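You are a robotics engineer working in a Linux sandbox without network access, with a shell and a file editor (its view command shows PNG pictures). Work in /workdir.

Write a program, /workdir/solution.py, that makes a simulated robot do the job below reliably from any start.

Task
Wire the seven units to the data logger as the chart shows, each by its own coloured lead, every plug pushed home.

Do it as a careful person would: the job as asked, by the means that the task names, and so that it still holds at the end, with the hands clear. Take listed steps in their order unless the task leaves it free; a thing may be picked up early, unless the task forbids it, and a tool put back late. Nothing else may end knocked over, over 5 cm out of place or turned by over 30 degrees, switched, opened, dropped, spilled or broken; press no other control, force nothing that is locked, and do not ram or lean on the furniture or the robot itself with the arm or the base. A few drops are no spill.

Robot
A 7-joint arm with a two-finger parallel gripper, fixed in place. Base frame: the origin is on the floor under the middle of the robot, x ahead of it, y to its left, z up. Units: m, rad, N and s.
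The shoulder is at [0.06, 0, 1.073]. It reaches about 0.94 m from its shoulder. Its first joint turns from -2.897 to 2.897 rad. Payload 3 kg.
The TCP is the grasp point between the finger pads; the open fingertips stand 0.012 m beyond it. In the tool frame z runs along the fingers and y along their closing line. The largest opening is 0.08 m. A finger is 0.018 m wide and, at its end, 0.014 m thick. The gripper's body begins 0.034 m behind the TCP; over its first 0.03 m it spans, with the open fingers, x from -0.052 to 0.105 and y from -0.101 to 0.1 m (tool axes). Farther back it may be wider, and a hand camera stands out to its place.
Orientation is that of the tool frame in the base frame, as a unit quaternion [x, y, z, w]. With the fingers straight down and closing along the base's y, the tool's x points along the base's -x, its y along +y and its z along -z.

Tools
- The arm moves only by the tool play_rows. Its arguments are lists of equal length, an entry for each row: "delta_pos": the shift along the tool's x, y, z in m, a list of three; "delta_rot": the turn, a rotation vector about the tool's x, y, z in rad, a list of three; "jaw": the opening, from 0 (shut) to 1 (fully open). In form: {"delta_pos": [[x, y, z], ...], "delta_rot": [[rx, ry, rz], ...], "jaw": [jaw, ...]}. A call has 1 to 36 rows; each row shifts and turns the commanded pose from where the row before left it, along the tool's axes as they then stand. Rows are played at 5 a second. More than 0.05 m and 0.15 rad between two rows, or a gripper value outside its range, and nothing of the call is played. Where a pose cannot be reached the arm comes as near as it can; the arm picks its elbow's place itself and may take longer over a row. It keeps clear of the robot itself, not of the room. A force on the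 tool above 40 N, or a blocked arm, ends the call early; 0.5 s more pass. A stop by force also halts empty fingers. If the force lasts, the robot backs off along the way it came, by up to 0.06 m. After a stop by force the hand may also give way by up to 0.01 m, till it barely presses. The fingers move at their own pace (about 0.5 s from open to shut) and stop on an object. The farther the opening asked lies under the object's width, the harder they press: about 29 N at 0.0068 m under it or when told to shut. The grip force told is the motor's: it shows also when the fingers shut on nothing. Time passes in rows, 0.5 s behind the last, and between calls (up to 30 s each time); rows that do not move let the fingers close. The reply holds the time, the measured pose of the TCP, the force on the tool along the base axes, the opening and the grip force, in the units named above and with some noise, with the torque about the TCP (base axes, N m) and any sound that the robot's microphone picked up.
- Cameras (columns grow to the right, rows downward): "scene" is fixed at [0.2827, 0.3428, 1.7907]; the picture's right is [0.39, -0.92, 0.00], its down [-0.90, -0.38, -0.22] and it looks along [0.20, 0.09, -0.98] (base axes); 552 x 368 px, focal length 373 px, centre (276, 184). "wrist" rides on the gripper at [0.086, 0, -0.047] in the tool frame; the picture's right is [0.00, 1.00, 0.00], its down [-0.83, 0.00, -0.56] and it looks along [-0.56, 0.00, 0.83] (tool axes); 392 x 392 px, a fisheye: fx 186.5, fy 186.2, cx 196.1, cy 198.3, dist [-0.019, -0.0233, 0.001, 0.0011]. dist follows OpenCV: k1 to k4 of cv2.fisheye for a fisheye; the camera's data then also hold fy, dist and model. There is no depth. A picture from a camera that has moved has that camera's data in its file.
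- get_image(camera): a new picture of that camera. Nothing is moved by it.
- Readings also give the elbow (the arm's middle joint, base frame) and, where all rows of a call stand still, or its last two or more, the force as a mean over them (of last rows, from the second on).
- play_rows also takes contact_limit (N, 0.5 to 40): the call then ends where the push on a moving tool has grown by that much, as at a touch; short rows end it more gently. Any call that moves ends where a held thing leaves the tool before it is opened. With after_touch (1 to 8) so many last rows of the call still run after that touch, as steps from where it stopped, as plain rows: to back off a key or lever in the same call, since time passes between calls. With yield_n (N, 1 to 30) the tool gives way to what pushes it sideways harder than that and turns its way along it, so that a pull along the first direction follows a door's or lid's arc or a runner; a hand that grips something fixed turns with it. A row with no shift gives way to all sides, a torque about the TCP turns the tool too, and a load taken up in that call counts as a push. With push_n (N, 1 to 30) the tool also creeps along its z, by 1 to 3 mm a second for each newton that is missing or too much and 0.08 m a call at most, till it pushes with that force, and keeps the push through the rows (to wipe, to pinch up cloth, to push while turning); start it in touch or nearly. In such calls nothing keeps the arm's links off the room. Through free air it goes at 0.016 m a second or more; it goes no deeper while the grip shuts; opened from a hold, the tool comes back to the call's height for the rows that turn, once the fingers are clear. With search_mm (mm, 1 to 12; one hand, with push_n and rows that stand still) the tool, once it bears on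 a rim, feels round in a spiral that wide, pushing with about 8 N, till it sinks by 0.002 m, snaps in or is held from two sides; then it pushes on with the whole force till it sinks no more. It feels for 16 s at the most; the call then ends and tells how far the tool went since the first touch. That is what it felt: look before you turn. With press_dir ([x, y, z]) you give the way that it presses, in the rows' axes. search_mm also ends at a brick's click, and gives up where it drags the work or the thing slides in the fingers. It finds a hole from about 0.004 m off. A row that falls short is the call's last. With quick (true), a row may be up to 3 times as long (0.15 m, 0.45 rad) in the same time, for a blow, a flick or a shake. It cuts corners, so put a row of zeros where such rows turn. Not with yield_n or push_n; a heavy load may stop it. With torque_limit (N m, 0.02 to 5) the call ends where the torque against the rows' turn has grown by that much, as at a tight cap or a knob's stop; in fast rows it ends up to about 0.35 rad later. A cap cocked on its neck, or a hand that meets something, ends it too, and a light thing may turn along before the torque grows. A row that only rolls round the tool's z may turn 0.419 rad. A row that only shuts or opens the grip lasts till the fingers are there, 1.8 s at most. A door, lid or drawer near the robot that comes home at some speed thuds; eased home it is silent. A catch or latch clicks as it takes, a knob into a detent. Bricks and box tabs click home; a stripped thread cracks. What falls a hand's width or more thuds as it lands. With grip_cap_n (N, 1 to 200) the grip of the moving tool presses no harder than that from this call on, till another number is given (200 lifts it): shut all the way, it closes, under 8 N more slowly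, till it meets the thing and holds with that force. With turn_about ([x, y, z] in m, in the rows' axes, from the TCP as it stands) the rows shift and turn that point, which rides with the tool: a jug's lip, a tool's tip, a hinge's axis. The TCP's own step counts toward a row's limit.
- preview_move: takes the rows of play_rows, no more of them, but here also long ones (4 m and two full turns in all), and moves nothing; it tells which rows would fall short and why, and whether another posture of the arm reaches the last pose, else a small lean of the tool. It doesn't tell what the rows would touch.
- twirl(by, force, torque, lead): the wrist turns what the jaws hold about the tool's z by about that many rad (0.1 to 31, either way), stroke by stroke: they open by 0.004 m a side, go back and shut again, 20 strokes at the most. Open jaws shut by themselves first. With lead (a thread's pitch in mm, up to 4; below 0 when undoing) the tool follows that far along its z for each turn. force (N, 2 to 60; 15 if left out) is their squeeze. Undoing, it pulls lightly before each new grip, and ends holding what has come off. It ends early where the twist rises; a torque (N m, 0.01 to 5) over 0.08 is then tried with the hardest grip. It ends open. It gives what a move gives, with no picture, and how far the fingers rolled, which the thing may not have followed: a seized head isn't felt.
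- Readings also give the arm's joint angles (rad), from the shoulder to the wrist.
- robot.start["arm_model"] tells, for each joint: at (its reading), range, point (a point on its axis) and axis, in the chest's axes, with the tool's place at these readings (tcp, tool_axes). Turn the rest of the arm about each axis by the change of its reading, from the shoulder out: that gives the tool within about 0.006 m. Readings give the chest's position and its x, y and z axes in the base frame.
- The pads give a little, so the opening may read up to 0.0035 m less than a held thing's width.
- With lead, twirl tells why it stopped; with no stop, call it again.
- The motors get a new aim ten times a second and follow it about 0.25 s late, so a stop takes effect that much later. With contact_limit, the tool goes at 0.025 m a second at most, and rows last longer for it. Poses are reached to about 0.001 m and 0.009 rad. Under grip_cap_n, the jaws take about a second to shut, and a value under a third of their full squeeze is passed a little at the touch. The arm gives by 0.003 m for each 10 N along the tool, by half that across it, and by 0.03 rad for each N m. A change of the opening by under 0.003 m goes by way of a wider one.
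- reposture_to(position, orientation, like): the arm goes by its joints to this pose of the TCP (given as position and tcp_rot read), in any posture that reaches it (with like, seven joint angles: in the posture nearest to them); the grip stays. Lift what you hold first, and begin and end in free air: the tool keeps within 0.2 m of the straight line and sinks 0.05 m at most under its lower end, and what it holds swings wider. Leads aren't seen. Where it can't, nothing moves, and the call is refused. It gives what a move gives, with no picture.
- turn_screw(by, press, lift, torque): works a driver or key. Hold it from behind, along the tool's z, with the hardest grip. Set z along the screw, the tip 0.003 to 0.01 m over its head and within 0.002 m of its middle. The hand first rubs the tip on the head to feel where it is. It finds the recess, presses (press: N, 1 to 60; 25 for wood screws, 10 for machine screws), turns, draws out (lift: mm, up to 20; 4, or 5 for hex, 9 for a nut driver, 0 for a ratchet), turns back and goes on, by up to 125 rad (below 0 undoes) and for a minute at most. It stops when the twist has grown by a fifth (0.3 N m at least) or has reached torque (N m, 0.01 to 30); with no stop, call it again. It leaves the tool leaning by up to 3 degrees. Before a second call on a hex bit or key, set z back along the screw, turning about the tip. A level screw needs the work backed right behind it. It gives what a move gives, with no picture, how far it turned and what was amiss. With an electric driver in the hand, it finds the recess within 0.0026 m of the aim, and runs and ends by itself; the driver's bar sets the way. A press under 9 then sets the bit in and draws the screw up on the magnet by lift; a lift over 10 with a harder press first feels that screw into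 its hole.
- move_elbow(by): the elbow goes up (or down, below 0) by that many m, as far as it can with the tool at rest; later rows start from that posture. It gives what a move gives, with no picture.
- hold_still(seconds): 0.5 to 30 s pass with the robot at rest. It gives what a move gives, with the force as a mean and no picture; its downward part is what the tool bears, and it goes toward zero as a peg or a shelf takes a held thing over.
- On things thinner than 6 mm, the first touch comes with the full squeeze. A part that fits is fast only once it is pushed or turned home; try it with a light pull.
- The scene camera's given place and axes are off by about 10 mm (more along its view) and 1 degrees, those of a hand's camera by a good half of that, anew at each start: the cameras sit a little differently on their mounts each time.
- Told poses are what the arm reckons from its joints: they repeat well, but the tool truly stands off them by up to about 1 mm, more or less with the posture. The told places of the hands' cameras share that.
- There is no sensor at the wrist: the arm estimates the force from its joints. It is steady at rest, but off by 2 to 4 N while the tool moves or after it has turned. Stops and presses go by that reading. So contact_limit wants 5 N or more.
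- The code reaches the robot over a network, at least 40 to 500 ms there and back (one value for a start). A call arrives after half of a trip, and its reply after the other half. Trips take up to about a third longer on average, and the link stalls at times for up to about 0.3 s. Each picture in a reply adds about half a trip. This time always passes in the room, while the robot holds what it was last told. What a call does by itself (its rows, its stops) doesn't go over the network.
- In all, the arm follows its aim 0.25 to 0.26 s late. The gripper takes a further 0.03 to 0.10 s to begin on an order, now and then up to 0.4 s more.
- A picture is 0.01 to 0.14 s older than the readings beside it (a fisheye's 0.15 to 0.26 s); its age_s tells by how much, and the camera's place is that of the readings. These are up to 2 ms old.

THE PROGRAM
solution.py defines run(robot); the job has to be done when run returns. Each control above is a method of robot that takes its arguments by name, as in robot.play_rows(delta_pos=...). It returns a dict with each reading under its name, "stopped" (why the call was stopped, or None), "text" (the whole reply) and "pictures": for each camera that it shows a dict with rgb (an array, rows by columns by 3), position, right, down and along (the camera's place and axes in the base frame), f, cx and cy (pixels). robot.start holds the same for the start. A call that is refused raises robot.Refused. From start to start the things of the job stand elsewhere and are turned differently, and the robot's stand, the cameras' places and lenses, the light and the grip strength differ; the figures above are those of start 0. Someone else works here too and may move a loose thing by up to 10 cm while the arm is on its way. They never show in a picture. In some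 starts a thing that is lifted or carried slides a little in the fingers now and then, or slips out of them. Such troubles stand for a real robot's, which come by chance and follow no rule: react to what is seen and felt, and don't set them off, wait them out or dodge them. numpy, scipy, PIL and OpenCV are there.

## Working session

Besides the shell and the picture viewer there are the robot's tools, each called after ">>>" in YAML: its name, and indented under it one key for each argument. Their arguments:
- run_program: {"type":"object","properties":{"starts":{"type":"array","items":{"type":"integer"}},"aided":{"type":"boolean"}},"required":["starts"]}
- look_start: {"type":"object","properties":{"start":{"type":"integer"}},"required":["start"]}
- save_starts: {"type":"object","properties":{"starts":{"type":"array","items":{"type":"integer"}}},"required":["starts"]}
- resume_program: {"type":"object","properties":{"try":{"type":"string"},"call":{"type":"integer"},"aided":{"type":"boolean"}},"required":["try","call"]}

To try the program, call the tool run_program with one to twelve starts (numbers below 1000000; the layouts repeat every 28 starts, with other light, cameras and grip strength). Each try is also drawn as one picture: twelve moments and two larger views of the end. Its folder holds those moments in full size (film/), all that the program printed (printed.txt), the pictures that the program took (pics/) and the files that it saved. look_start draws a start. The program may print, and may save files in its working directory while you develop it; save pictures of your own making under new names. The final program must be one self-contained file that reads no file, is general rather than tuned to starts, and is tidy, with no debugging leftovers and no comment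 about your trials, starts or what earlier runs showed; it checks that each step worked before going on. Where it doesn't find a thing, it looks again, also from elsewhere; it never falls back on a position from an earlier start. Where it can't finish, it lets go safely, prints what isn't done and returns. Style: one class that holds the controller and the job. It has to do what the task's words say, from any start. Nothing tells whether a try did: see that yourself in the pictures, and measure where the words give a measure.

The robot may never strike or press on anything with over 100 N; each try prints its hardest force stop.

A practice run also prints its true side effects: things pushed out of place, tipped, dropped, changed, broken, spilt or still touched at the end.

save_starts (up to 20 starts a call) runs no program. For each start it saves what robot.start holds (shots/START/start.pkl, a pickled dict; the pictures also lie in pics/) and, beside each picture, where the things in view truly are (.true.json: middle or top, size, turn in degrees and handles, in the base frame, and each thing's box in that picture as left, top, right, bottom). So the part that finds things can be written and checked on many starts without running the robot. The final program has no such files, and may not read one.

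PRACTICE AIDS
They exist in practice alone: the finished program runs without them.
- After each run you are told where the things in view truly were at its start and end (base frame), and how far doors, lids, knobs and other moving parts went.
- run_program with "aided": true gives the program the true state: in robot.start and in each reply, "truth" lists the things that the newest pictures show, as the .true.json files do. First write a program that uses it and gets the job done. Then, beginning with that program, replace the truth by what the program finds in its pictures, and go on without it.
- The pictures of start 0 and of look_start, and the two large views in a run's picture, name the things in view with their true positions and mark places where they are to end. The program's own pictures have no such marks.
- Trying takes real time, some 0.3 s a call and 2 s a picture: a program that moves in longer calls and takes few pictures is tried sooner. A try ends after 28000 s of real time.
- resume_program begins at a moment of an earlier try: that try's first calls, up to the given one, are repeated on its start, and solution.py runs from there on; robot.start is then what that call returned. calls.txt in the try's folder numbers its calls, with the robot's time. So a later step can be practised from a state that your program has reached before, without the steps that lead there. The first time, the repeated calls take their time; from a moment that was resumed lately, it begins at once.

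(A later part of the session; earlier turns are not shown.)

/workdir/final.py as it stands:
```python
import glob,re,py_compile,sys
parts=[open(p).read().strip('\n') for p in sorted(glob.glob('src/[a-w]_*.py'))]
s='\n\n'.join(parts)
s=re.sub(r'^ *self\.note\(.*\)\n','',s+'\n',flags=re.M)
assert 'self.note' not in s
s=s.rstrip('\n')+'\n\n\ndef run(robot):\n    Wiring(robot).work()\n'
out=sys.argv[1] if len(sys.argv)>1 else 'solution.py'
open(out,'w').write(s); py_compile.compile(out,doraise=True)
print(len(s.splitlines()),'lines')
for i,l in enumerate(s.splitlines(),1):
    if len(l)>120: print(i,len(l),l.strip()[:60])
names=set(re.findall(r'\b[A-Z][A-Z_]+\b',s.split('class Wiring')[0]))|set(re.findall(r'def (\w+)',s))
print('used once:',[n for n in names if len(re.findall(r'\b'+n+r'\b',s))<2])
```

```bash
cd /workdir; python3 final.py; cp solution.py sol_055.py; diff sol_041.py solution.py | head -150
```

```text
1490 lines
used once: ['__init__', 'FORCE', 'BUMPER', 'TRACKER', 'BEACON', 'SONAR']
1016a1017,1021
>         self.upsets += self.askew(kind)
>         side = self.plan_tumble(scene, plug, path, grip) if self.on_its_side(kind) and self.upsets % 2 == 0 else 0
>         if side:
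>             self.tumble(plug, grip, side, tilt)
>             raised = dip = 0.0
1025,1026c1030
<                 self.upsets += 1
<                 kink = self.plan_unkink(scene, plug, path) if self.upsets % 3 == 1 else None
---
>                 kink = self.plan_unkink(scene, plug, path) if self.upsets % 4 == 1 else None
1035a1040,1042
>     def on_its_side(self, kind):
>         return not kind.round and self.holds(kind.height)
> 
1039c1046
<         return not kind.round and (self.holds(kind.height) or across_edges)
---
>         return self.on_its_side(kind) or (across_edges and not kind.round)
1057a1065,1107
>     def plan_tumble(self, scene, plug, path, grip):
>         """The side to which a plug can be tumbled, or 0.
> 
>         The leaning hand's body needs room, and a bend in the cable that came to point down would prop the plug up.
>         """
>         areas, across, costs = self.clutter(scene, plug, path), self.level(grip.heading)[:, 0], {0: 1.5}
>         bend = (path[:8][-1][0] - plug.centre) @ plug.axes[:, 0] if path else 0.0
>         for side in (1, -1):
>             if all(self.hand_fits(grip.place + side * shift * across, grip.heading) for shift in (-0.045, 0.02)):
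>                 beneath = areas(grip.place, grip.heading, sorted((-0.03 * side, -0.105 * side)), (-0.03, 0.03))
>                 costs[side] = (beneath @ (0, 0, 1 / 1000, 1 / 1000, 1 / 50) + 100 * max(side * bend, 0)
>                                + 0.3 * side * (-1) ** (self.upsets // 2))
>         return min(costs, key=costs.get)
> 
>     def tumble(self, plug, grip, side, tilt):
>         """Roll a plug from its narrow side under one fingertip, till it lies flat between both, and grip it.
> 
>         The hand leans so that the other finger is low enough to keep the cable from twisting the plug back.
>         """
>         kind, heading = LEADS[plug.colour], grip.heading
>         across, axis = side * self.level(heading)[:, 0], side * self.forward(heading)
>         pivot, gap = self.place * [1, 1, 0] + across * kind.height / 2, kind.width + 0.0015
>         bearing = (kind.width - 0.0025) * UP - (kind.height / 2 - 0.001) * across
>         arc = [pivot + Rotation.from_rotvec(angle * axis).apply(bearing) for angle in np.linspace(0, 0.8, 4)]
>         flat = pivot + (kind.width / 2 + 0.005) * across
> 
>         def leg(edge, lean, step=0.002):
>             turn = Rotation.from_rotvec(-lean * axis).as_matrix()
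>             axes = turn @ self.hand(heading, self.lean(grip))
>             return edge - turn @ across * gap / 2 - FINGERTIP * axes[:, 2], axes, step
> 
>         self.move(jaw=gap, rest=1)
>         self.move((self.place + 0.03 * UP, None, 0.01), leg(arc[0] + 0.01 * UP, 0.45, 0.01))
>         if self.move(*[leg(edge, 0.45) for edge in arc],
>                      leg(flat + across * gap / 2 + (kind.height - 0.0025) * UP, 0), contact_limit=22):
>             self.move((flat + (GRIP_Z + 0.003) * UP, self.hand(heading, tilt), 0.002), rest=2, contact_limit=8)
>         if self.reply["stopped"] or self.reply["wrist_force"][2] > 7:
>             raise self.Failed(f"the {plug.colour} plug did not roll in between the fingers")
>         self.move(jaw=kind.width - 0.0017, rest=1)
>         self.move((flat + (GRIP_Z - 0.002) * UP, None, 0.001), contact_limit=6)
>         self.move(jaw=0, rest=1)
>         self.aim = self.measured()
> 
1080c1130
<         for side in (1, -1) if self.upsets % 2 else (-1, 1):
---
>         for side in (1, -1) if self.upsets % 3 == 1 else (-1, 1):
1369c1419
<     def stands_out(self, plug, pushed):
---
>     def stands_out(self, socket, plug, pushed):
1371,1372c1421,1423
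<         gap, skew = (0.0025, 0.12) if pushed else (0.001, 0.085)
<         return self.gap(plug) > gap or abs(self.heading(plug.axes)) > skew
---
>         gap, skew, swing = (0.0025, 0.12, 0.003) if pushed else (0.001, 0.085, 0.0011)
>         rear = plug.centre - 0.02 * plug.axes[:, 1]
>         return self.gap(plug) > gap or abs(self.heading(plug.axes)) > skew or abs(rear[0] + 0.0003 - socket.x) > swing
1384c1435
<                 elif self.stands_out(plug, socket in pushed):
---
>                 elif self.stands_out(socket, plug, socket in pushed):
```

>>> run_program:
  starts: [126,127,128,129,130,131,132,149]

```text
start 126: the program ran to its end; ended at 863 s after 551 calls; force stops 0; side effects: none; picture: runs/055_start126/film.png
truly, at the start (base frame, m): red lead middle [0.268, 0.463, 0.743]; red plug middle [0.296, 0.598, 0.746], turned -22.0 degrees; red plug middle [0.341, 0.58, 0.746], turned -22.0 degrees; green lead middle [0.131, 0.647, 0.743]; green plug middle [0.21, 0.757, 0.746], turned -46.0 degrees; green plug middle [0.243, 0.722, 0.746], turned -46.0 degrees; yellow lead middle [0.499, 0.378, 0.743]; yellow plug middle [0.53, 0.512, 0.746], turned -23.0 degrees; yellow plug middle [0.574, 0.493, 0.746], turned -23.0 degrees; blue lead middle [0.316, 0.531, 0.746]; blue plug middle [0.396, 0.636, 0.747], turned -42.0 degrees; blue plug middle [0.432, 0.604, 0.747], turned -42.0 degrees; white lead middle [0.558, 0.212, 0.743]; white plug middle [0.661, 0.3, 0.746], turned -40.0 degrees; white plug middle [0.624, 0.33, 0.746], turned -40.0 degrees; purple lead middle [0.543, 0.303, 0.743]
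truly, at the end (base frame, m): red lead middle [0.333, 0.612, 0.761]; red plug middle [0.285, 0.801, 0.78], turned -45.0 degrees; red plug middle [0.523, 0.563, 0.78], turned -45.0 degrees; green lead middle [0.338, 0.579, 0.76]; green plug middle [0.336, 0.746, 0.78], turned -44.0 degrees; green plug middle [0.494, 0.588, 0.779], turned -45.0 degrees; yellow lead middle [0.405, 0.518, 0.759]; yellow plug middle [0.391, 0.695, 0.78], turned -45.0 degrees; yellow plug middle [0.577, 0.509, 0.78], turned -45.0 degrees; blue lead middle [0.401, 0.505, 0.756]; blue plug middle [0.444, 0.642, 0.78], turned -45.0 degrees; blue plug middle [0.549, 0.536, 0.78], turned -45.0 degrees; white lead middle [0.572, 0.328, 0.758]; white plug middle [0.708, 0.375, 0.78], turned -45.0 degrees; white plug middle [0.629, 0.454, 0.78], turned -45.0 degrees; purple lead middle [0.597, 0.316, 0.76]
the white plug slipped or caught on its way

start 127: the program ran to its end; ended at 744 s after 525 calls; force stops 0; side effects: none; picture: runs/055_start127/film.png
truly, at the start (base frame, m): red lead middle [0.326, 0.327, 0.743]; red plug middle [0.42, 0.428, 0.746], turned -53.0 degrees; red plug middle [0.449, 0.389, 0.746], turned -53.0 degrees; green lead middle [0.229, 0.468, 0.743]; green plug middle [0.307, 0.578, 0.746], turned -46.0 degrees; green plug middle [0.341, 0.543, 0.746], turned -46.0 degrees; yellow lead middle [0.505, 0.243, 0.743]; yellow plug middle [0.596, 0.346, 0.746], turned -52.0 degrees; yellow plug middle [0.626, 0.308, 0.746], turned -52.0 degrees; blue lead middle [0.445, 0.332, 0.743]; blue plug middle [0.526, 0.443, 0.747], turned -46.0 degrees; blue plug middle [0.559, 0.408, 0.747], turned -46.0 degrees; white lead middle [0.736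, 0.026, 0.743]; white plug middle [0.786, 0.15, 0.746], turned -15.0 degrees; white plug middle [0.74, 0.161, 0.747], turned -5.0 degrees; purple lead middle [0.531, 0.156, 0.743]
truly, at the end (base frame, m): red lead middle [0.44, 0.435, 0.761]; red plug middle [0.391, 0.624, 0.78], turned -45.0 degrees; red plug middle [0.629, 0.386, 0.78], turned -45.0 degrees; green lead middle [0.437, 0.405, 0.761]; green plug middle [0.442, 0.57, 0.78], turned -45.0 degrees; green plug middle [0.6, 0.412, 0.78], turned -45.0 degrees; yellow lead middle [0.507, 0.345, 0.759]; yellow plug middle [0.497, 0.518, 0.78], turned -45.0 degrees; yellow plug middle [0.682, 0.333, 0.78], turned -46.0 degrees; blue lead middle [0.512, 0.32, 0.756]; blue plug middle [0.55, 0.465, 0.78], turned -45.0 degrees; blue plug middle [0.655, 0.359, 0.78], turned -46.0 degrees; white lead middle [0.685, 0.155, 0.759]; white plug middle [0.735, 0.277, 0.78], turned -44.0 degrees; white plug middle [0.813, 0.198, 0.78], turned -45.0 degrees; purple lead middle [0.693, 0.149, 0.759]
the purple plug has come out of port 5

start 128: the program ran to its end; ended at 692 s after 492 calls; force stops 0; side effects: none; picture: runs/055_start128/film.png
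truly, at the start (base frame, m): red lead middle [0.274, 0.304, 0.743]; red plug middle [0.311, 0.436, 0.746], turned -26.0 degrees; red plug middle [0.354, 0.415, 0.746], turned -26.0 degrees; green lead middle [0.163, 0.471, 0.743]; green plug middle [0.25, 0.574, 0.746], turned -50.0 degrees; green plug middle [0.28, 0.537, 0.746], turned -50.0 degrees; yellow lead middle [0.414, 0.226, 0.744]; yellow plug middle [0.515, 0.307, 0.746], turned -61.0 degrees; yellow plug middle [0.535, 0.297, 0.746], turned -53.0 degrees; blue lead middle [0.418, 0.279, 0.744]; blue plug middle [0.453, 0.413, 0.747], turned -27.0 degrees; blue plug middle [0.492, 0.392, 0.747], turned -25.0 degrees; white lead middle [0.615, 0.015, 0.743]; white plug middle [0.682, 0.132, 0.746], turned -16.0 degrees; white plug middle [0.636, 0.147, 0.746], turned -24.0 degrees; purple lead middle [0.511, 0.102, 0.743]
truly, at the end (base frame, m): red lead middle [0.371, 0.434, 0.76]; red plug middle [0.32, 0.624, 0.78], turned -44.0 degrees; red plug middle [0.558, 0.386, 0.78], turned -45.0 degrees; green lead middle [0.366, 0.405, 0.76]; green plug middle [0.371, 0.57, 0.78], turned -45.0 degrees; green plug middle [0.529, 0.412, 0.781], turned -45.0 degrees; yellow lead middle [0.452, 0.358, 0.763]; yellow plug middle [0.612, 0.333, 0.78], turned -45.0 degrees; yellow plug middle [0.426, 0.518, 0.78], turned -45.0 degrees; blue lead middle [0.442, 0.32, 0.756]; blue plug middle [0.479, 0.465, 0.78], turned -45.0 degrees; blue plug middle [0.585, 0.359, 0.78], turned -45.0 degrees; white lead middle [0.634, 0.133, 0.757]; white plug middle [0.742, 0.198, 0.78], turned -46.0 degrees; white plug middle [0.664, 0.277, 0.78], turned -45.0 degrees; purple lead middle [0.628, 0.145, 0.759]

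start 129: the program ran to its end; ended at 772 s after 482 calls; force stops 0; side effects: none; picture: runs/055_start129/film.png
truly, at the start (base frame, m): red lead middle [0.347, 0.439, 0.743]; red plug middle [0.416, 0.558, 0.746], turned -40.0 degrees; red plug middle [0.453, 0.527, 0.746], turned -40.0 degrees; green lead middle [0.216, 0.583, 0.743]; green plug middle [0.319, 0.67, 0.746], turned -60.0 degrees; green plug middle [0.343, 0.629, 0.746], turned -60.0 degrees; yellow lead middle [0.491, 0.278, 0.743]; yellow plug middle [0.589, 0.371, 0.746], turned -55.0 degrees; yellow plug middle [0.617, 0.335, 0.746], turned -57.0 degrees; blue lead middle [0.447, 0.318, 0.744]; blue plug middle [0.508, 0.44, 0.747], turned -34.0 degrees; blue plug middle [0.548, 0.413, 0.747], turned -41.0 degrees; white lead middle [0.713, 0.125, 0.743]; white plug middle [0.808, 0.221, 0.746], turned -34.0 degrees; white plug middle [0.768, 0.248, 0.746], turned -34.0 degrees; purple lead middle [0.614, 0.173, 0.743]
truly, at the end (base frame, m): red lead middle [0.441, 0.506, 0.76]; red plug middle [0.391, 0.695, 0.78], turned -45.0 degrees; red plug middle [0.629, 0.457, 0.78], turned -45.0 degrees; green lead middle [0.442, 0.474, 0.76]; green plug middle [0.442, 0.64, 0.78], turned -45.0 degrees; green plug middle [0.6, 0.482, 0.78], turned -45.0 degrees; yellow lead middle [0.523, 0.429, 0.764]; yellow plug middle [0.683, 0.403, 0.78], turned -45.0 degrees; yellow plug middle [0.497, 0.589, 0.78], turned -45.0 degrees; blue lead middle [0.512, 0.392, 0.755]; blue plug middle [0.55, 0.536, 0.78], turned -45.0 degrees; blue plug middle [0.655, 0.43, 0.78], turned -45.0 degrees; white lead middle [0.679, 0.222, 0.758]; white plug middle [0.814, 0.269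, 0.78], turned -45.0 degrees; white plug middle [0.735, 0.348, 0.78], turned -45.0 degrees; purple lead middle [0.703, 0.21, 0.76]
something lies in the way of the fingers at the green lead

start 130: the program ran to its end; ended at 767 s after 532 calls; force stops 0; side effects: none; picture: runs/055_start130/film.png
truly, at the start (base frame, m): red lead middle [0.498, 0.197, 0.744]; red plug middle [0.622, 0.142, 0.746], turned -123.0 degrees; red plug middle [0.598, 0.1, 0.746], turned -127.0 degrees; green lead middle [0.548, 0.26, 0.743]; green plug middle [0.673, 0.309, 0.746], turned -77.0 degrees; green plug middle [0.683, 0.263, 0.746], turned -86.0 degrees; yellow lead middle [0.544, -0.021, 0.748]; yellow plug middle [0.667, -0.073, 0.746], turned -123.0 degrees; yellow plug middle [0.641, -0.114, 0.746], turned -123.0 degrees; blue lead middle [0.455, -0.041, 0.743]; blue plug middle [0.59, -0.016, 0.747], turned -90.0 degrees; blue plug middle [0.59, -0.064, 0.747], turned -90.0 degrees; white lead middle [0.536, -0.393, 0.745]; white plug middle [0.666, -0.359, 0.746], turned -65.0 degrees; white plug middle [0.654, -0.334, 0.746], turned -75.0 degrees; purple lead middle [0.548, -0.175, 0.743]
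truly, at the end (base frame, m): red lead middle [0.619, 0.094, 0.762]; red plug middle [0.718, 0.265, 0.78], turned -90.0 degrees; red plug middle [0.718, -0.071, 0.78], turned -90.0 degrees; green lead middle [0.618, 0.076, 0.767]; green plug middle [0.715, 0.19, 0.78], turned -90.0 degrees; green plug middle [0.716, -0.033, 0.78], turned -90.0 degrees; yellow lead middle [0.601, -0.017, 0.763]; yellow plug middle [0.718, 0.115, 0.78], turned -90.0 degrees; yellow plug middle [0.718, -0.147, 0.78], turned -90.0 degrees; blue lead middle [0.589, -0.029, 0.757]; blue plug middle [0.717, 0.04, 0.78], turned -90.0 degrees; blue plug middle [0.718, -0.109, 0.78], turned -90.0 degrees; white lead middle [0.587, -0.273, 0.757]; white plug middle [0.716, -0.335, 0.78], turned -90.0 degrees; white plug middle [0.716, -0.223, 0.78], turned -90.0 degrees; purple lead middle [0.596, -0.298, 0.76]
the blue plug slipped or caught on its way
the green cable no longer lies where it did
something lies in the way of the fingers at the green lead

start 131: the program ran to its end; ended at 1509 s after 1156 calls; force stops 2, the hardest at 40 N; side effects: none; picture: runs/055_start131/film.png
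truly, at the start (base frame, m): red lead middle [0.304, 0.437, 0.744]; red plug middle [0.396, 0.543, 0.746], turned -49.0 degrees; red plug middle [0.422, 0.502, 0.746], turned -50.0 degrees; green lead middle [0.15, 0.569, 0.743]; green plug middle [0.278, 0.61, 0.746], turned -83.0 degrees; green plug middle [0.285, 0.563, 0.746], turned -83.0 degrees; yellow lead middle [0.521, 0.266, 0.743]; yellow plug middle [0.596, 0.382, 0.746], turned -43.0 degrees; yellow plug middle [0.631, 0.349, 0.746], turned -43.0 degrees; blue lead middle [0.356, 0.378, 0.744]; blue plug middle [0.473, 0.44, 0.747], turned -65.0 degrees; blue plug middle [0.495, 0.398, 0.747], turned -72.0 degrees; white lead middle [0.647, 0.112, 0.743]; white plug middle [0.762, 0.187, 0.746], turned -48.0 degrees; white plug middle [0.727, 0.218, 0.746], turned -43.0 degrees; purple lead middle [0.582, 0.131, 0.744]
truly, at the end (base frame, m): red lead middle [0.41, 0.464, 0.766]; red plug middle [0.356, 0.66, 0.78], turned -44.0 degrees; red plug middle [0.593, 0.422, 0.78], turned -46.0 degrees; green lead middle [0.414, 0.438, 0.762]; green plug middle [0.407, 0.605, 0.78], turned -45.0 degrees; green plug middle [0.565, 0.447, 0.78], turned -45.0 degrees; yellow lead middle [0.484, 0.372, 0.764]; yellow plug middle [0.462, 0.553, 0.78], turned -45.0 degrees; yellow plug middle [0.647, 0.368, 0.78], turned -45.0 degrees; blue lead middle [0.483, 0.353, 0.758]; blue plug middle [0.515, 0.5, 0.78], turned -44.0 degrees; blue plug middle [0.62, 0.394, 0.78], turned -45.0 degrees; white lead middle [0.643, 0.185, 0.759]; white plug middle [0.778, 0.234, 0.78], turned -45.0 degrees; white plug middle [0.699, 0.312, 0.78], turned -45.0 degrees; purple lead middle [0.668, 0.175, 0.76]
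the fingers closed to 0.0000 m on the red lead
the fingers closed to 0.0000 m on the red lead
the yellow plug has come out of BUMPER
the blue plug has come out of CAMERA
something lies in the way of the fingers at the red plug
the fingers closed to 0.0000 m on the red plug
the fingers closed to 0.0000 m on the red lead
something lies in the way of the fingers at the red lead
the red lead caught on its way
the fingers closed to 0.0000 m on the red lead
the green plug has come out of port 1
the fingers closed to 0.0000 m on the red lead
the red plug no longer lies where it did
the fingers closed to 0.0000 m on the red lead
the yellow plug has come out of BUMPER
something lies in the way of the fingers at the red lead
the fingers closed to 0.0000 m on the red lead
the red cable no longer lies where it did
the fingers closed to 0.0015 m on the red lead

start 132: the program ran to its end; ended at 860 s after 504 calls; force stops 0; side effects: none; picture: runs/055_start132/film.png
truly, at the start (base frame, m): red lead middle [0.276, 0.484, 0.744]; red plug middle [0.377, 0.578, 0.746], turned -56.0 degrees; red plug middle [0.402, 0.537, 0.746], turned -59.0 degrees; green lead middle [0.252, 0.494, 0.744]; green plug middle [0.284, 0.626, 0.746], turned -22.0 degrees; green plug middle [0.323, 0.606, 0.746], turned -26.0 degrees; yellow lead middle [0.451, 0.336, 0.743]; yellow plug middle [0.559, 0.419, 0.746], turned -64.0 degrees; yellow plug middle [0.584, 0.377, 0.746], turned -64.0 degrees; blue lead middle [0.351, 0.32, 0.743]; blue plug middle [0.43, 0.432, 0.747], turned -46.0 degrees; blue plug middle [0.464, 0.397, 0.747], turned -42.0 degrees; white lead middle [0.58, 0.109, 0.743]; white plug middle [0.686, 0.192, 0.746], turned -42.0 degrees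; white plug middle [0.65, 0.224, 0.746], turned -42.0 degrees; purple lead middle [0.482, 0.183, 0.743]
truly, at the end (base frame, m): red lead middle [0.369, 0.505, 0.765]; red plug middle [0.32, 0.695, 0.78], turned -45.0 degrees; red plug middle [0.558, 0.457, 0.78], turned -45.0 degrees; green lead middle [0.366, 0.476, 0.759]; green plug middle [0.372, 0.64, 0.78], turned -45.0 degrees; green plug middle [0.53, 0.482, 0.78], turned -46.0 degrees; yellow lead middle [0.44, 0.412, 0.758]; yellow plug middle [0.426, 0.589, 0.78], turned -45.0 degrees; yellow plug middle [0.612, 0.403, 0.78], turned -45.0 degrees; blue lead middle [0.451, 0.397, 0.76]; blue plug middle [0.585, 0.43, 0.78], turned -45.0 degrees; blue plug middle [0.479, 0.536, 0.78], turned -45.0 degrees; white lead middle [0.613, 0.216, 0.757]; white plug middle [0.743, 0.269, 0.78], turned -45.0 degrees; white plug middle [0.664, 0.348, 0.78], turned -45.0 degrees; purple lead middle [0.632, 0.209, 0.762]
something lies in the way of the fingers at the blue plug

start 149: the program ran to its end; ended at 1057 s after 704 calls; force stops 1, the hardest at 40 N; side effects: none; picture: runs/055_start149/film.png
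truly, at the start (base frame, m): red lead middle [0.383, 0.302, 0.743]; red plug middle [0.372, 0.44, 0.746], turned -7.0 degrees; red plug middle [0.409, 0.433, 0.746], turned 2.0 degrees; green lead middle [0.159, 0.346, 0.741]; green plug middle [0.253, 0.443, 0.746], turned -54.0 degrees; green plug middle [0.281, 0.404, 0.746], turned -54.0 degrees; yellow lead middle [0.432, 0.194, 0.743]; yellow plug middle [0.527, 0.297, 0.746], turned -44.0 degrees; yellow plug middle [0.552, 0.253, 0.746], turned -52.0 degrees; blue lead middle [0.377, 0.309, 0.745]; blue plug middle [0.477, 0.403, 0.747], turned -54.0 degrees; blue plug middle [0.503, 0.362, 0.747], turned -56.0 degrees; white lead middle [0.638, 0.071, 0.743]; white plug middle [0.762, 0.124, 0.746], turned -56.0 degrees; white plug middle [0.736, 0.164, 0.746], turned -56.0 degrees; purple lead middle [0.547, 0.133, 0.743]
truly, at the end (base frame, m): red lead middle [0.41, 0.396, 0.76]; red plug middle [0.356, 0.589, 0.78], turned -44.0 degrees; red plug middle [0.594, 0.351, 0.78], turned -45.0 degrees; green lead middle [0.402, 0.369, 0.761]; green plug middle [0.407, 0.534, 0.78], turned -45.0 degrees; green plug middle [0.565, 0.376, 0.78], turned -45.0 degrees; yellow lead middle [0.486, 0.303, 0.76]; yellow plug middle [0.462, 0.483, 0.78], turned -45.0 degrees; yellow plug middle [0.647, 0.297, 0.78], turned -45.0 degrees; blue lead middle [0.472, 0.29, 0.757]; blue plug middle [0.515, 0.429, 0.78], turned -45.0 degrees; blue plug middle [0.62, 0.324, 0.78], turned -45.0 degrees; white lead middle [0.687, 0.09, 0.757]; white plug middle [0.778, 0.163, 0.78], turned -45.0 degrees; white plug middle [0.699, 0.241, 0.779], turned -45.0 degrees; purple lead middle [0.662, 0.111, 0.759]
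the fingers closed to 0.0114 m on the white plug
the fingers closed to 0.0114 m on the white plug
the fingers closed to 0.0000 m on the white plug
the fingers closed to 0.0114 m on the white plug
the fingers closed to 0.0112 m on the white plug
the fingers closed to 0.0114 m on the white plug
the fingers closed to 0.0000 m on the red lead
the fingers closed to 0.0000 m on the red lead
```

```bash
cd /workdir && cmp solution.py sol_055.py && echo same && cat endpics.py && python3 endpics.py 055_start126 055_start127 055_start128 055_start129 && cp v/end.png v/endA.png && python3 endpics.py 055_start130 055_start131 055_start132 055_start149 && cp v/end.png v/endB.png
```

```text
same
import sys, glob, os, re, json
import numpy as np, cv2
rows=[]
for run in sys.argv[1:]:
    fs=sorted(glob.glob(f'runs/{run}/pics/*_wrist.png'), key=lambda f:int(os.path.basename(f).split('_')[0]))[-5:]
    ims=[]
    for f in fs:
        im=cv2.imread(f)[20:210, 20:372]
        im=cv2.resize(im,None,fx=1.1,fy=1.1,interpolation=cv2.INTER_CUBIC)
        im=np.clip((im/255.)**0.75*255,0,255).astype(np.uint8)
        cv2.putText(im,run[4:]+':'+os.path.basename(f).split('_')[0],(3,14),0,0.45,(0,255,255),1)
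        ims.append(im)
    rows.append(np.hstack(ims))
cv2.imwrite('v/end.png',np.vstack(rows))
```

View /workdir/v/endA.png

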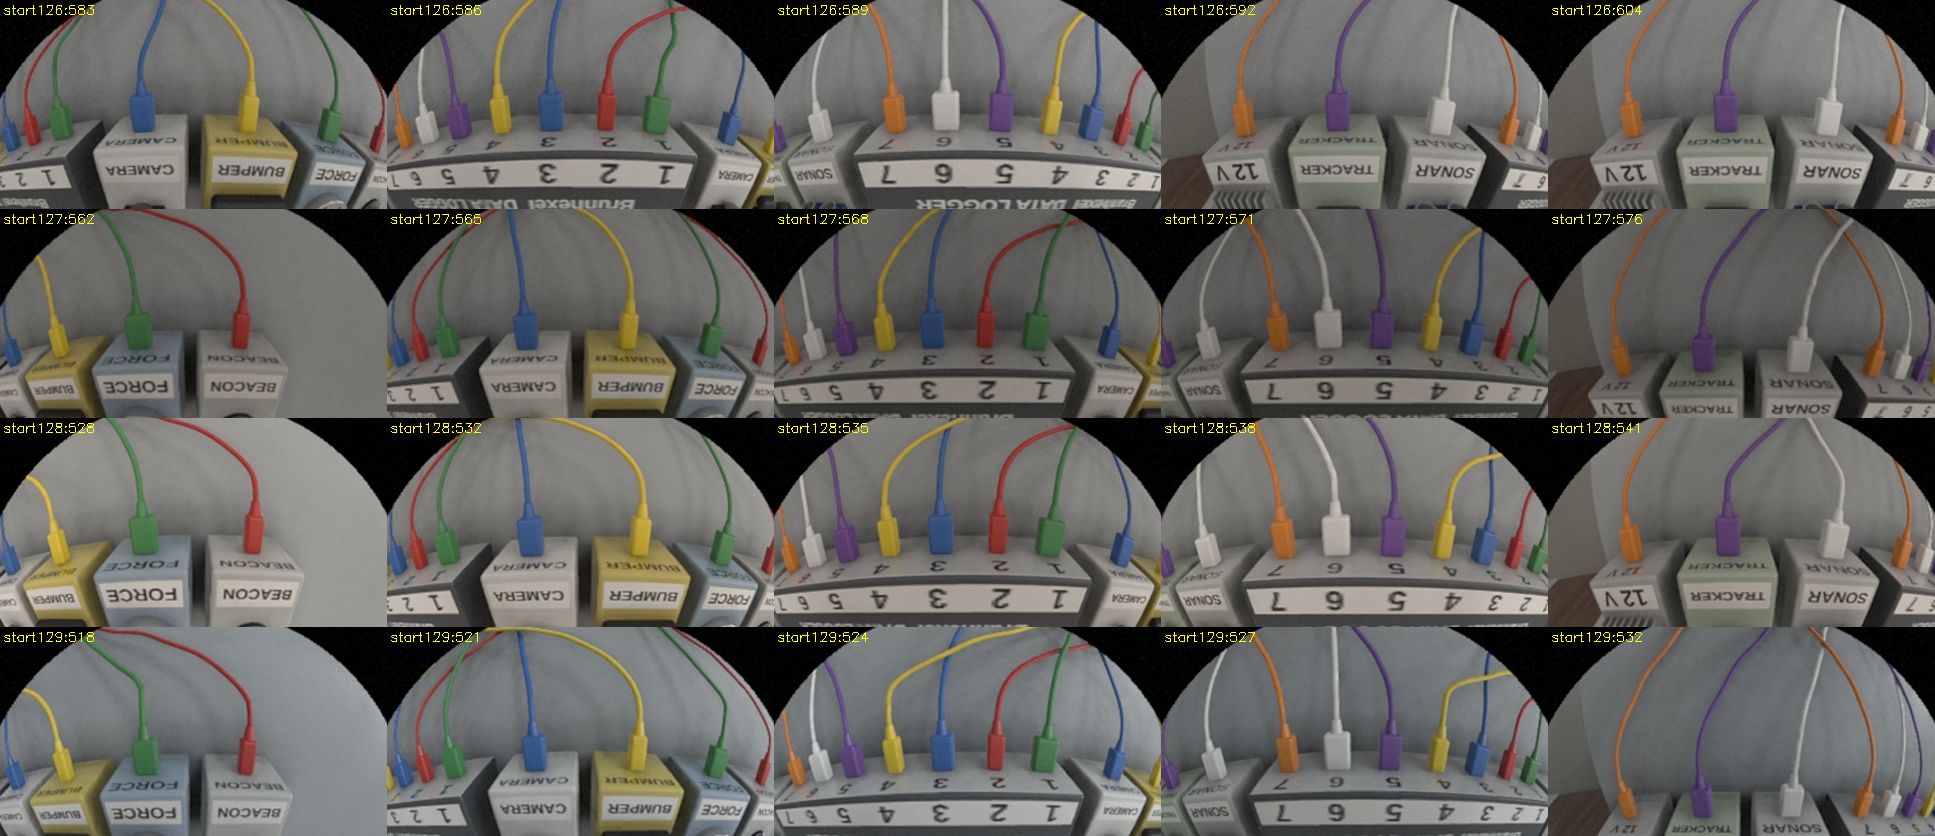

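View /workdir/v/endB.png

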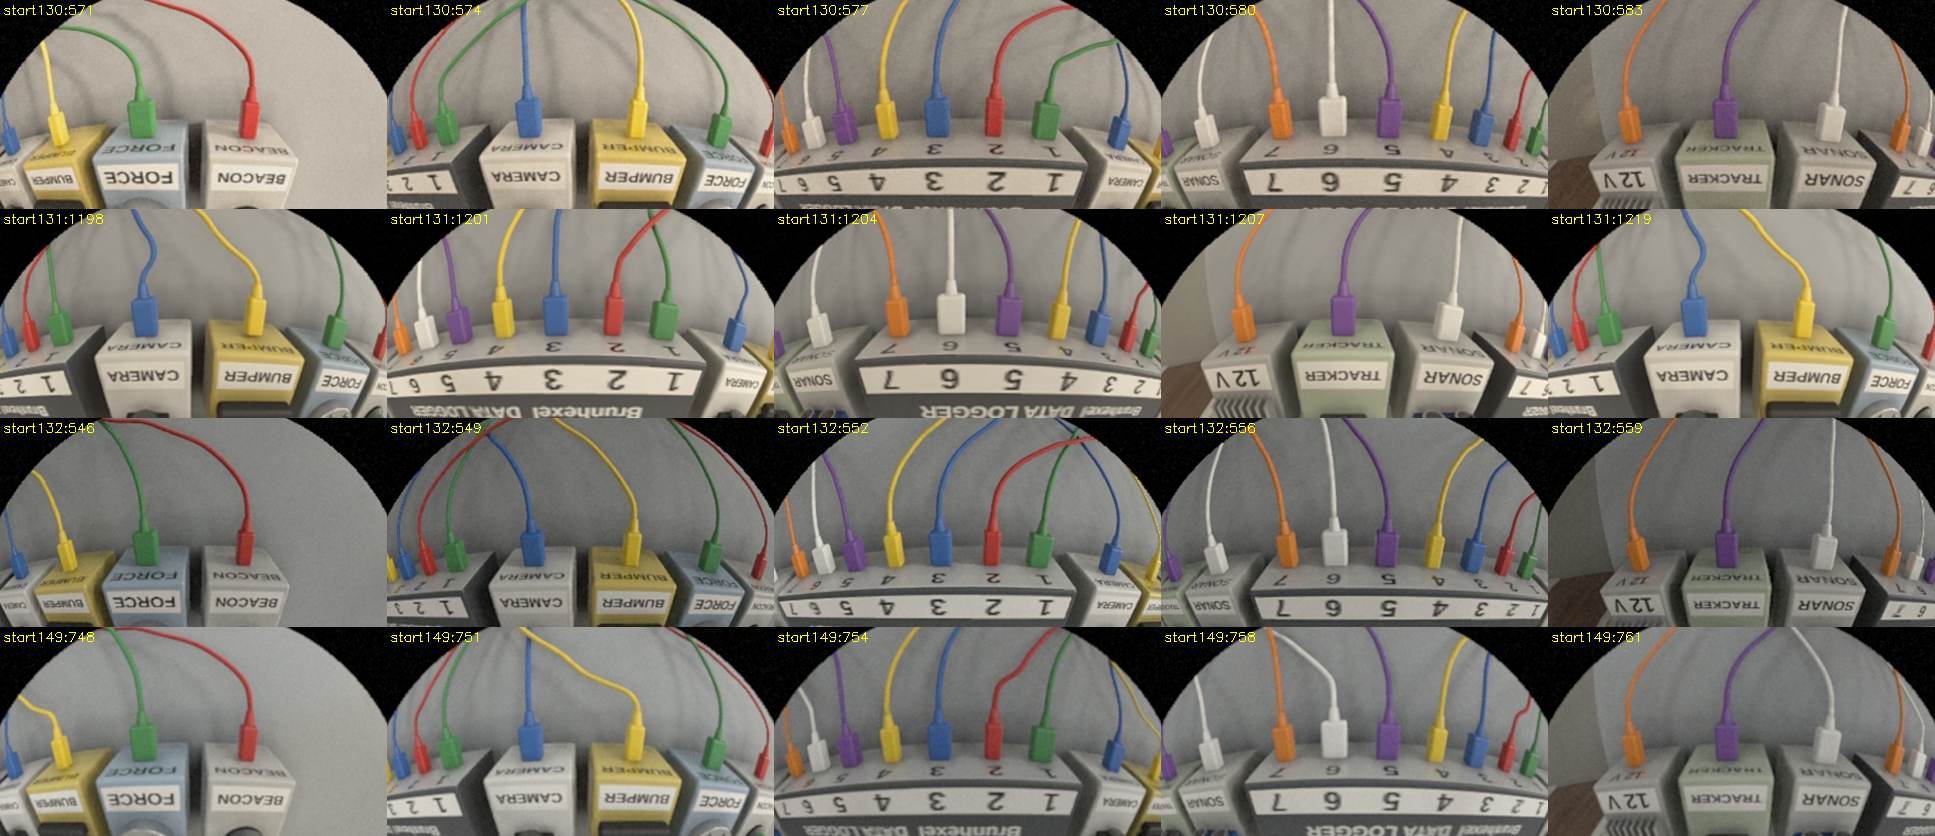

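>>> run_program:
  starts: [133,134,135,136]

```text
start 133: the program ran to its end; ended at 722 s after 523 calls; force stops 0; side effects: none; picture: runs/056_start133/film.png
truly, at the start (base frame, m): red lead middle [0.262, 0.435, 0.743]; red plug middle [0.379, 0.506, 0.746], turned -69.0 degrees; red plug middle [0.397, 0.461, 0.746], turned -69.0 degrees; green lead middle [0.191, 0.537, 0.743]; green plug middle [0.316, 0.588, 0.746], turned -78.0 degrees; green plug middle [0.326, 0.542, 0.746], turned -78.0 degrees; yellow lead middle [0.477, 0.325, 0.743]; yellow plug middle [0.579, 0.417, 0.746], turned -59.0 degrees; yellow plug middle [0.605, 0.376, 0.746], turned -53.0 degrees; blue lead middle [0.473, 0.311, 0.745]; blue plug middle [0.485, 0.449, 0.747], turned -15.0 degrees; blue plug middle [0.531, 0.433, 0.747], turned -14.0 degrees; white lead middle [0.597, 0.072, 0.744]; white plug middle [0.709, 0.149, 0.746], turned -46.0 degrees; white plug middle [0.675, 0.181, 0.746], turned -44.0 degrees; purple lead middle [0.604, 0.151, 0.743]
truly, at the end (base frame, m): red lead middle [0.403, 0.475, 0.762]; red plug middle [0.356, 0.66, 0.78], turned -45.0 degrees; red plug middle [0.593, 0.422, 0.78], turned -45.0 degrees; green lead middle [0.397, 0.49, 0.771]; green plug middle [0.407, 0.605, 0.78], turned -45.0 degrees; green plug middle [0.565, 0.447, 0.78], turned -45.0 degrees; yellow lead middle [0.473, 0.381, 0.757]; yellow plug middle [0.462, 0.554, 0.78], turned -45.0 degrees; yellow plug middle [0.647, 0.368, 0.78], turned -45.0 degrees; blue lead middle [0.471, 0.365, 0.756]; blue plug middle [0.514, 0.5, 0.78], turned -45.0 degrees; blue plug middle [0.62, 0.394, 0.78], turned -45.0 degrees; white lead middle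 [0.652, 0.177, 0.756]; white plug middle [0.778, 0.233, 0.779], turned -45.0 degrees; white plug middle [0.699, 0.312, 0.779], turned -45.0 degrees; purple lead middle [0.666, 0.177, 0.759]
the green plug has come out of FORCE

start 134: the program ran to its end; ended at 596 s after 419 calls; force stops 0; side effects: none; picture: runs/056_start134/film.png
truly, at the start (base frame, m): red lead middle [0.283, 0.404, 0.743]; red plug middle [0.377, 0.505, 0.746], turned -53.0 degrees; red plug middle [0.406, 0.466, 0.746], turned -53.0 degrees; green lead middle [0.18, 0.497, 0.743]; green plug middle [0.277, 0.591, 0.746], turned -56.0 degrees; green plug middle [0.304, 0.551, 0.746], turned -56.0 degrees; yellow lead middle [0.44, 0.23, 0.743]; yellow plug middle [0.506, 0.351, 0.746], turned -39.0 degrees; yellow plug middle [0.543, 0.321, 0.746], turned -39.0 degrees; blue lead middle [0.363, 0.305, 0.743]; blue plug middle [0.45, 0.411, 0.747], turned -49.0 degrees; blue plug middle [0.481, 0.375, 0.747], turned -49.0 degrees; white lead middle [0.572, 0.034, 0.744]; white plug middle [0.66, 0.136, 0.746], turned -29.0 degrees; white plug middle [0.619, 0.161, 0.746], turned -31.0 degrees; purple lead middle [0.549, 0.127, 0.743]
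truly, at the end (base frame, m): red lead middle [0.37, 0.435, 0.763]; red plug middle [0.32, 0.624, 0.78], turned -45.0 degrees; red plug middle [0.558, 0.386, 0.78], turned -45.0 degrees; green lead middle [0.364, 0.408, 0.759]; green plug middle [0.371, 0.57, 0.78], turned -45.0 degrees; green plug middle [0.53, 0.411, 0.78], turned -45.0 degrees; yellow lead middle [0.438, 0.342, 0.761]; yellow plug middle [0.426, 0.518, 0.78], turned -45.0 degrees; yellow plug middle [0.612, 0.333, 0.78], turned -45.0 degrees; blue lead middle [0.443, 0.319, 0.757]; blue plug middle [0.479, 0.465, 0.78], turned -45.0 degrees; blue plug middle [0.585, 0.359, 0.78], turned -45.0 degrees; white lead middle [0.608, 0.151, 0.757]; white plug middle [0.743, 0.198, 0.78], turned -45.0 degrees; white plug middle [0.664, 0.277, 0.78], turned -45.0 degrees; purple lead middle [0.624, 0.151, 0.76]

start 135: the program ran to its end; ended at 621 s after 457 calls; force stops 0; side effects: none; picture: runs/056_start135/film.png
truly, at the start (base frame, m): red lead middle [0.256, 0.378, 0.743]; red plug middle [0.306, 0.506, 0.746], turned -31.0 degrees; red plug middle [0.347, 0.481, 0.746], turned -31.0 degrees; green lead middle [0.096, 0.526, 0.743]; green plug middle [0.225, 0.563, 0.746], turned -84.0 degrees; green plug middle [0.23, 0.515, 0.746], turned -84.0 degrees; yellow lead middle [0.444, 0.303, 0.743]; yellow plug middle [0.535, 0.409, 0.746], turned -44.0 degrees; yellow plug middle [0.562, 0.37, 0.746], turned -50.0 degrees; blue lead middle [0.353, 0.327, 0.743]; blue plug middle [0.413, 0.45, 0.747], turned -36.0 degrees; blue plug middle [0.452, 0.422, 0.747], turned -36.0 degrees; white lead middle [0.578, 0.141, 0.743]; white plug middle [0.71, 0.173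, 0.746], turned -66.0 degrees; white plug middle [0.69, 0.217, 0.746], turned -66.0 degrees; purple lead middle [0.512, 0.242, 0.743]
truly, at the end (base frame, m): red lead middle [0.37, 0.505, 0.762]; red plug middle [0.32, 0.695, 0.78], turned -45.0 degrees; red plug middle [0.558, 0.457, 0.78], turned -45.0 degrees; green lead middle [0.367, 0.475, 0.761]; green plug middle [0.371, 0.64, 0.78], turned -45.0 degrees; green plug middle [0.529, 0.482, 0.78], turned -45.0 degrees; yellow lead middle [0.437, 0.414, 0.76]; yellow plug middle [0.426, 0.589, 0.78], turned -45.0 degrees; yellow plug middle [0.612, 0.403, 0.78], turned -45.0 degrees; blue lead middle [0.443, 0.389, 0.757]; blue plug middle [0.479, 0.536, 0.78], turned -45.0 degrees; blue plug middle [0.585, 0.43, 0.78], turned -45.0 degrees; white lead middle [0.607, 0.222, 0.758]; white plug middle [0.743, 0.269, 0.78], turned -45.0 degrees; white plug middle [0.664, 0.348, 0.78], turned -45.0 degrees; purple lead middle [0.633, 0.209, 0.76]
the fingers closed to 0.0000 m on the orange plug

start 136: the program ran to its end; ended at 746 s after 409 calls; force stops 0; side effects: none; picture: runs/056_start136/film.png
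truly, at the start (base frame, m): red lead middle [0.141, 0.316, 0.742]; red plug middle [0.189, 0.453, 0.746], turned -26.0 degrees; red plug middle [0.212, 0.419, 0.746], turned -15.0 degrees; green lead middle [0.026, 0.445, 0.742]; green plug middle [0.104, 0.556, 0.746], turned -45.0 degrees; green plug middle [0.138, 0.522, 0.746], turned -45.0 degrees; yellow lead middle [0.346, 0.251, 0.743]; yellow plug middle [0.442, 0.35, 0.746], turned -54.0 degrees; yellow plug middle [0.47, 0.311, 0.746], turned -54.0 degrees; blue lead middle [0.251, 0.331, 0.743]; blue plug middle [0.33, 0.444, 0.747], turned -40.0 degrees; blue plug middle [0.362, 0.41, 0.747], turned -49.0 degrees; white lead middle [0.486, 0.105, 0.743]; white plug middle [0.611, 0.147, 0.746], turned -65.0 degrees; white plug middle [0.597, 0.186, 0.746], turned -65.0 degrees; purple lead middle [0.461, 0.142, 0.745]
truly, at the end (base frame, m): red lead middle [0.264, 0.47, 0.761]; red plug middle [0.214, 0.66, 0.78], turned -45.0 degrees; red plug middle [0.452, 0.422, 0.78], turned -45.0 degrees; green lead middle [0.261, 0.44, 0.761]; green plug middle [0.265, 0.605, 0.78], turned -45.0 degrees; green plug middle [0.423, 0.447, 0.78], turned -45.0 degrees; yellow lead middle [0.331, 0.379, 0.76]; yellow plug middle [0.32, 0.554, 0.78], turned -45.0 degrees; yellow plug middle [0.506, 0.368, 0.78], turned -45.0 degrees; blue lead middle [0.337, 0.354, 0.757]; blue plug middle [0.373, 0.5, 0.78], turned -45.0 degrees; blue plug middle [0.479, 0.395, 0.78], turned -45.0 degrees; white lead middle [0.501, 0.187, 0.757]; white plug middle [0.637, 0.234, 0.78], turned -45.0 degrees; white plug middle [0.558, 0.313, 0.78], turned -45.0 degrees; purple lead middle [0.526, 0.175, 0.76]
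```

```bash
cd /workdir && python3 endpics.py 056_start133 056_start134 056_start135 056_start136 && for s in 133 134 135 136; do echo "== $s"; cat runs/056_start$s/printed.txt; done; cmp solution.py sol_055.py && echo same
```

```text
== 133
the green plug has come out of FORCE
== 134
== 135
the fingers closed to 0.0000 m on the orange plug
== 136
same
```

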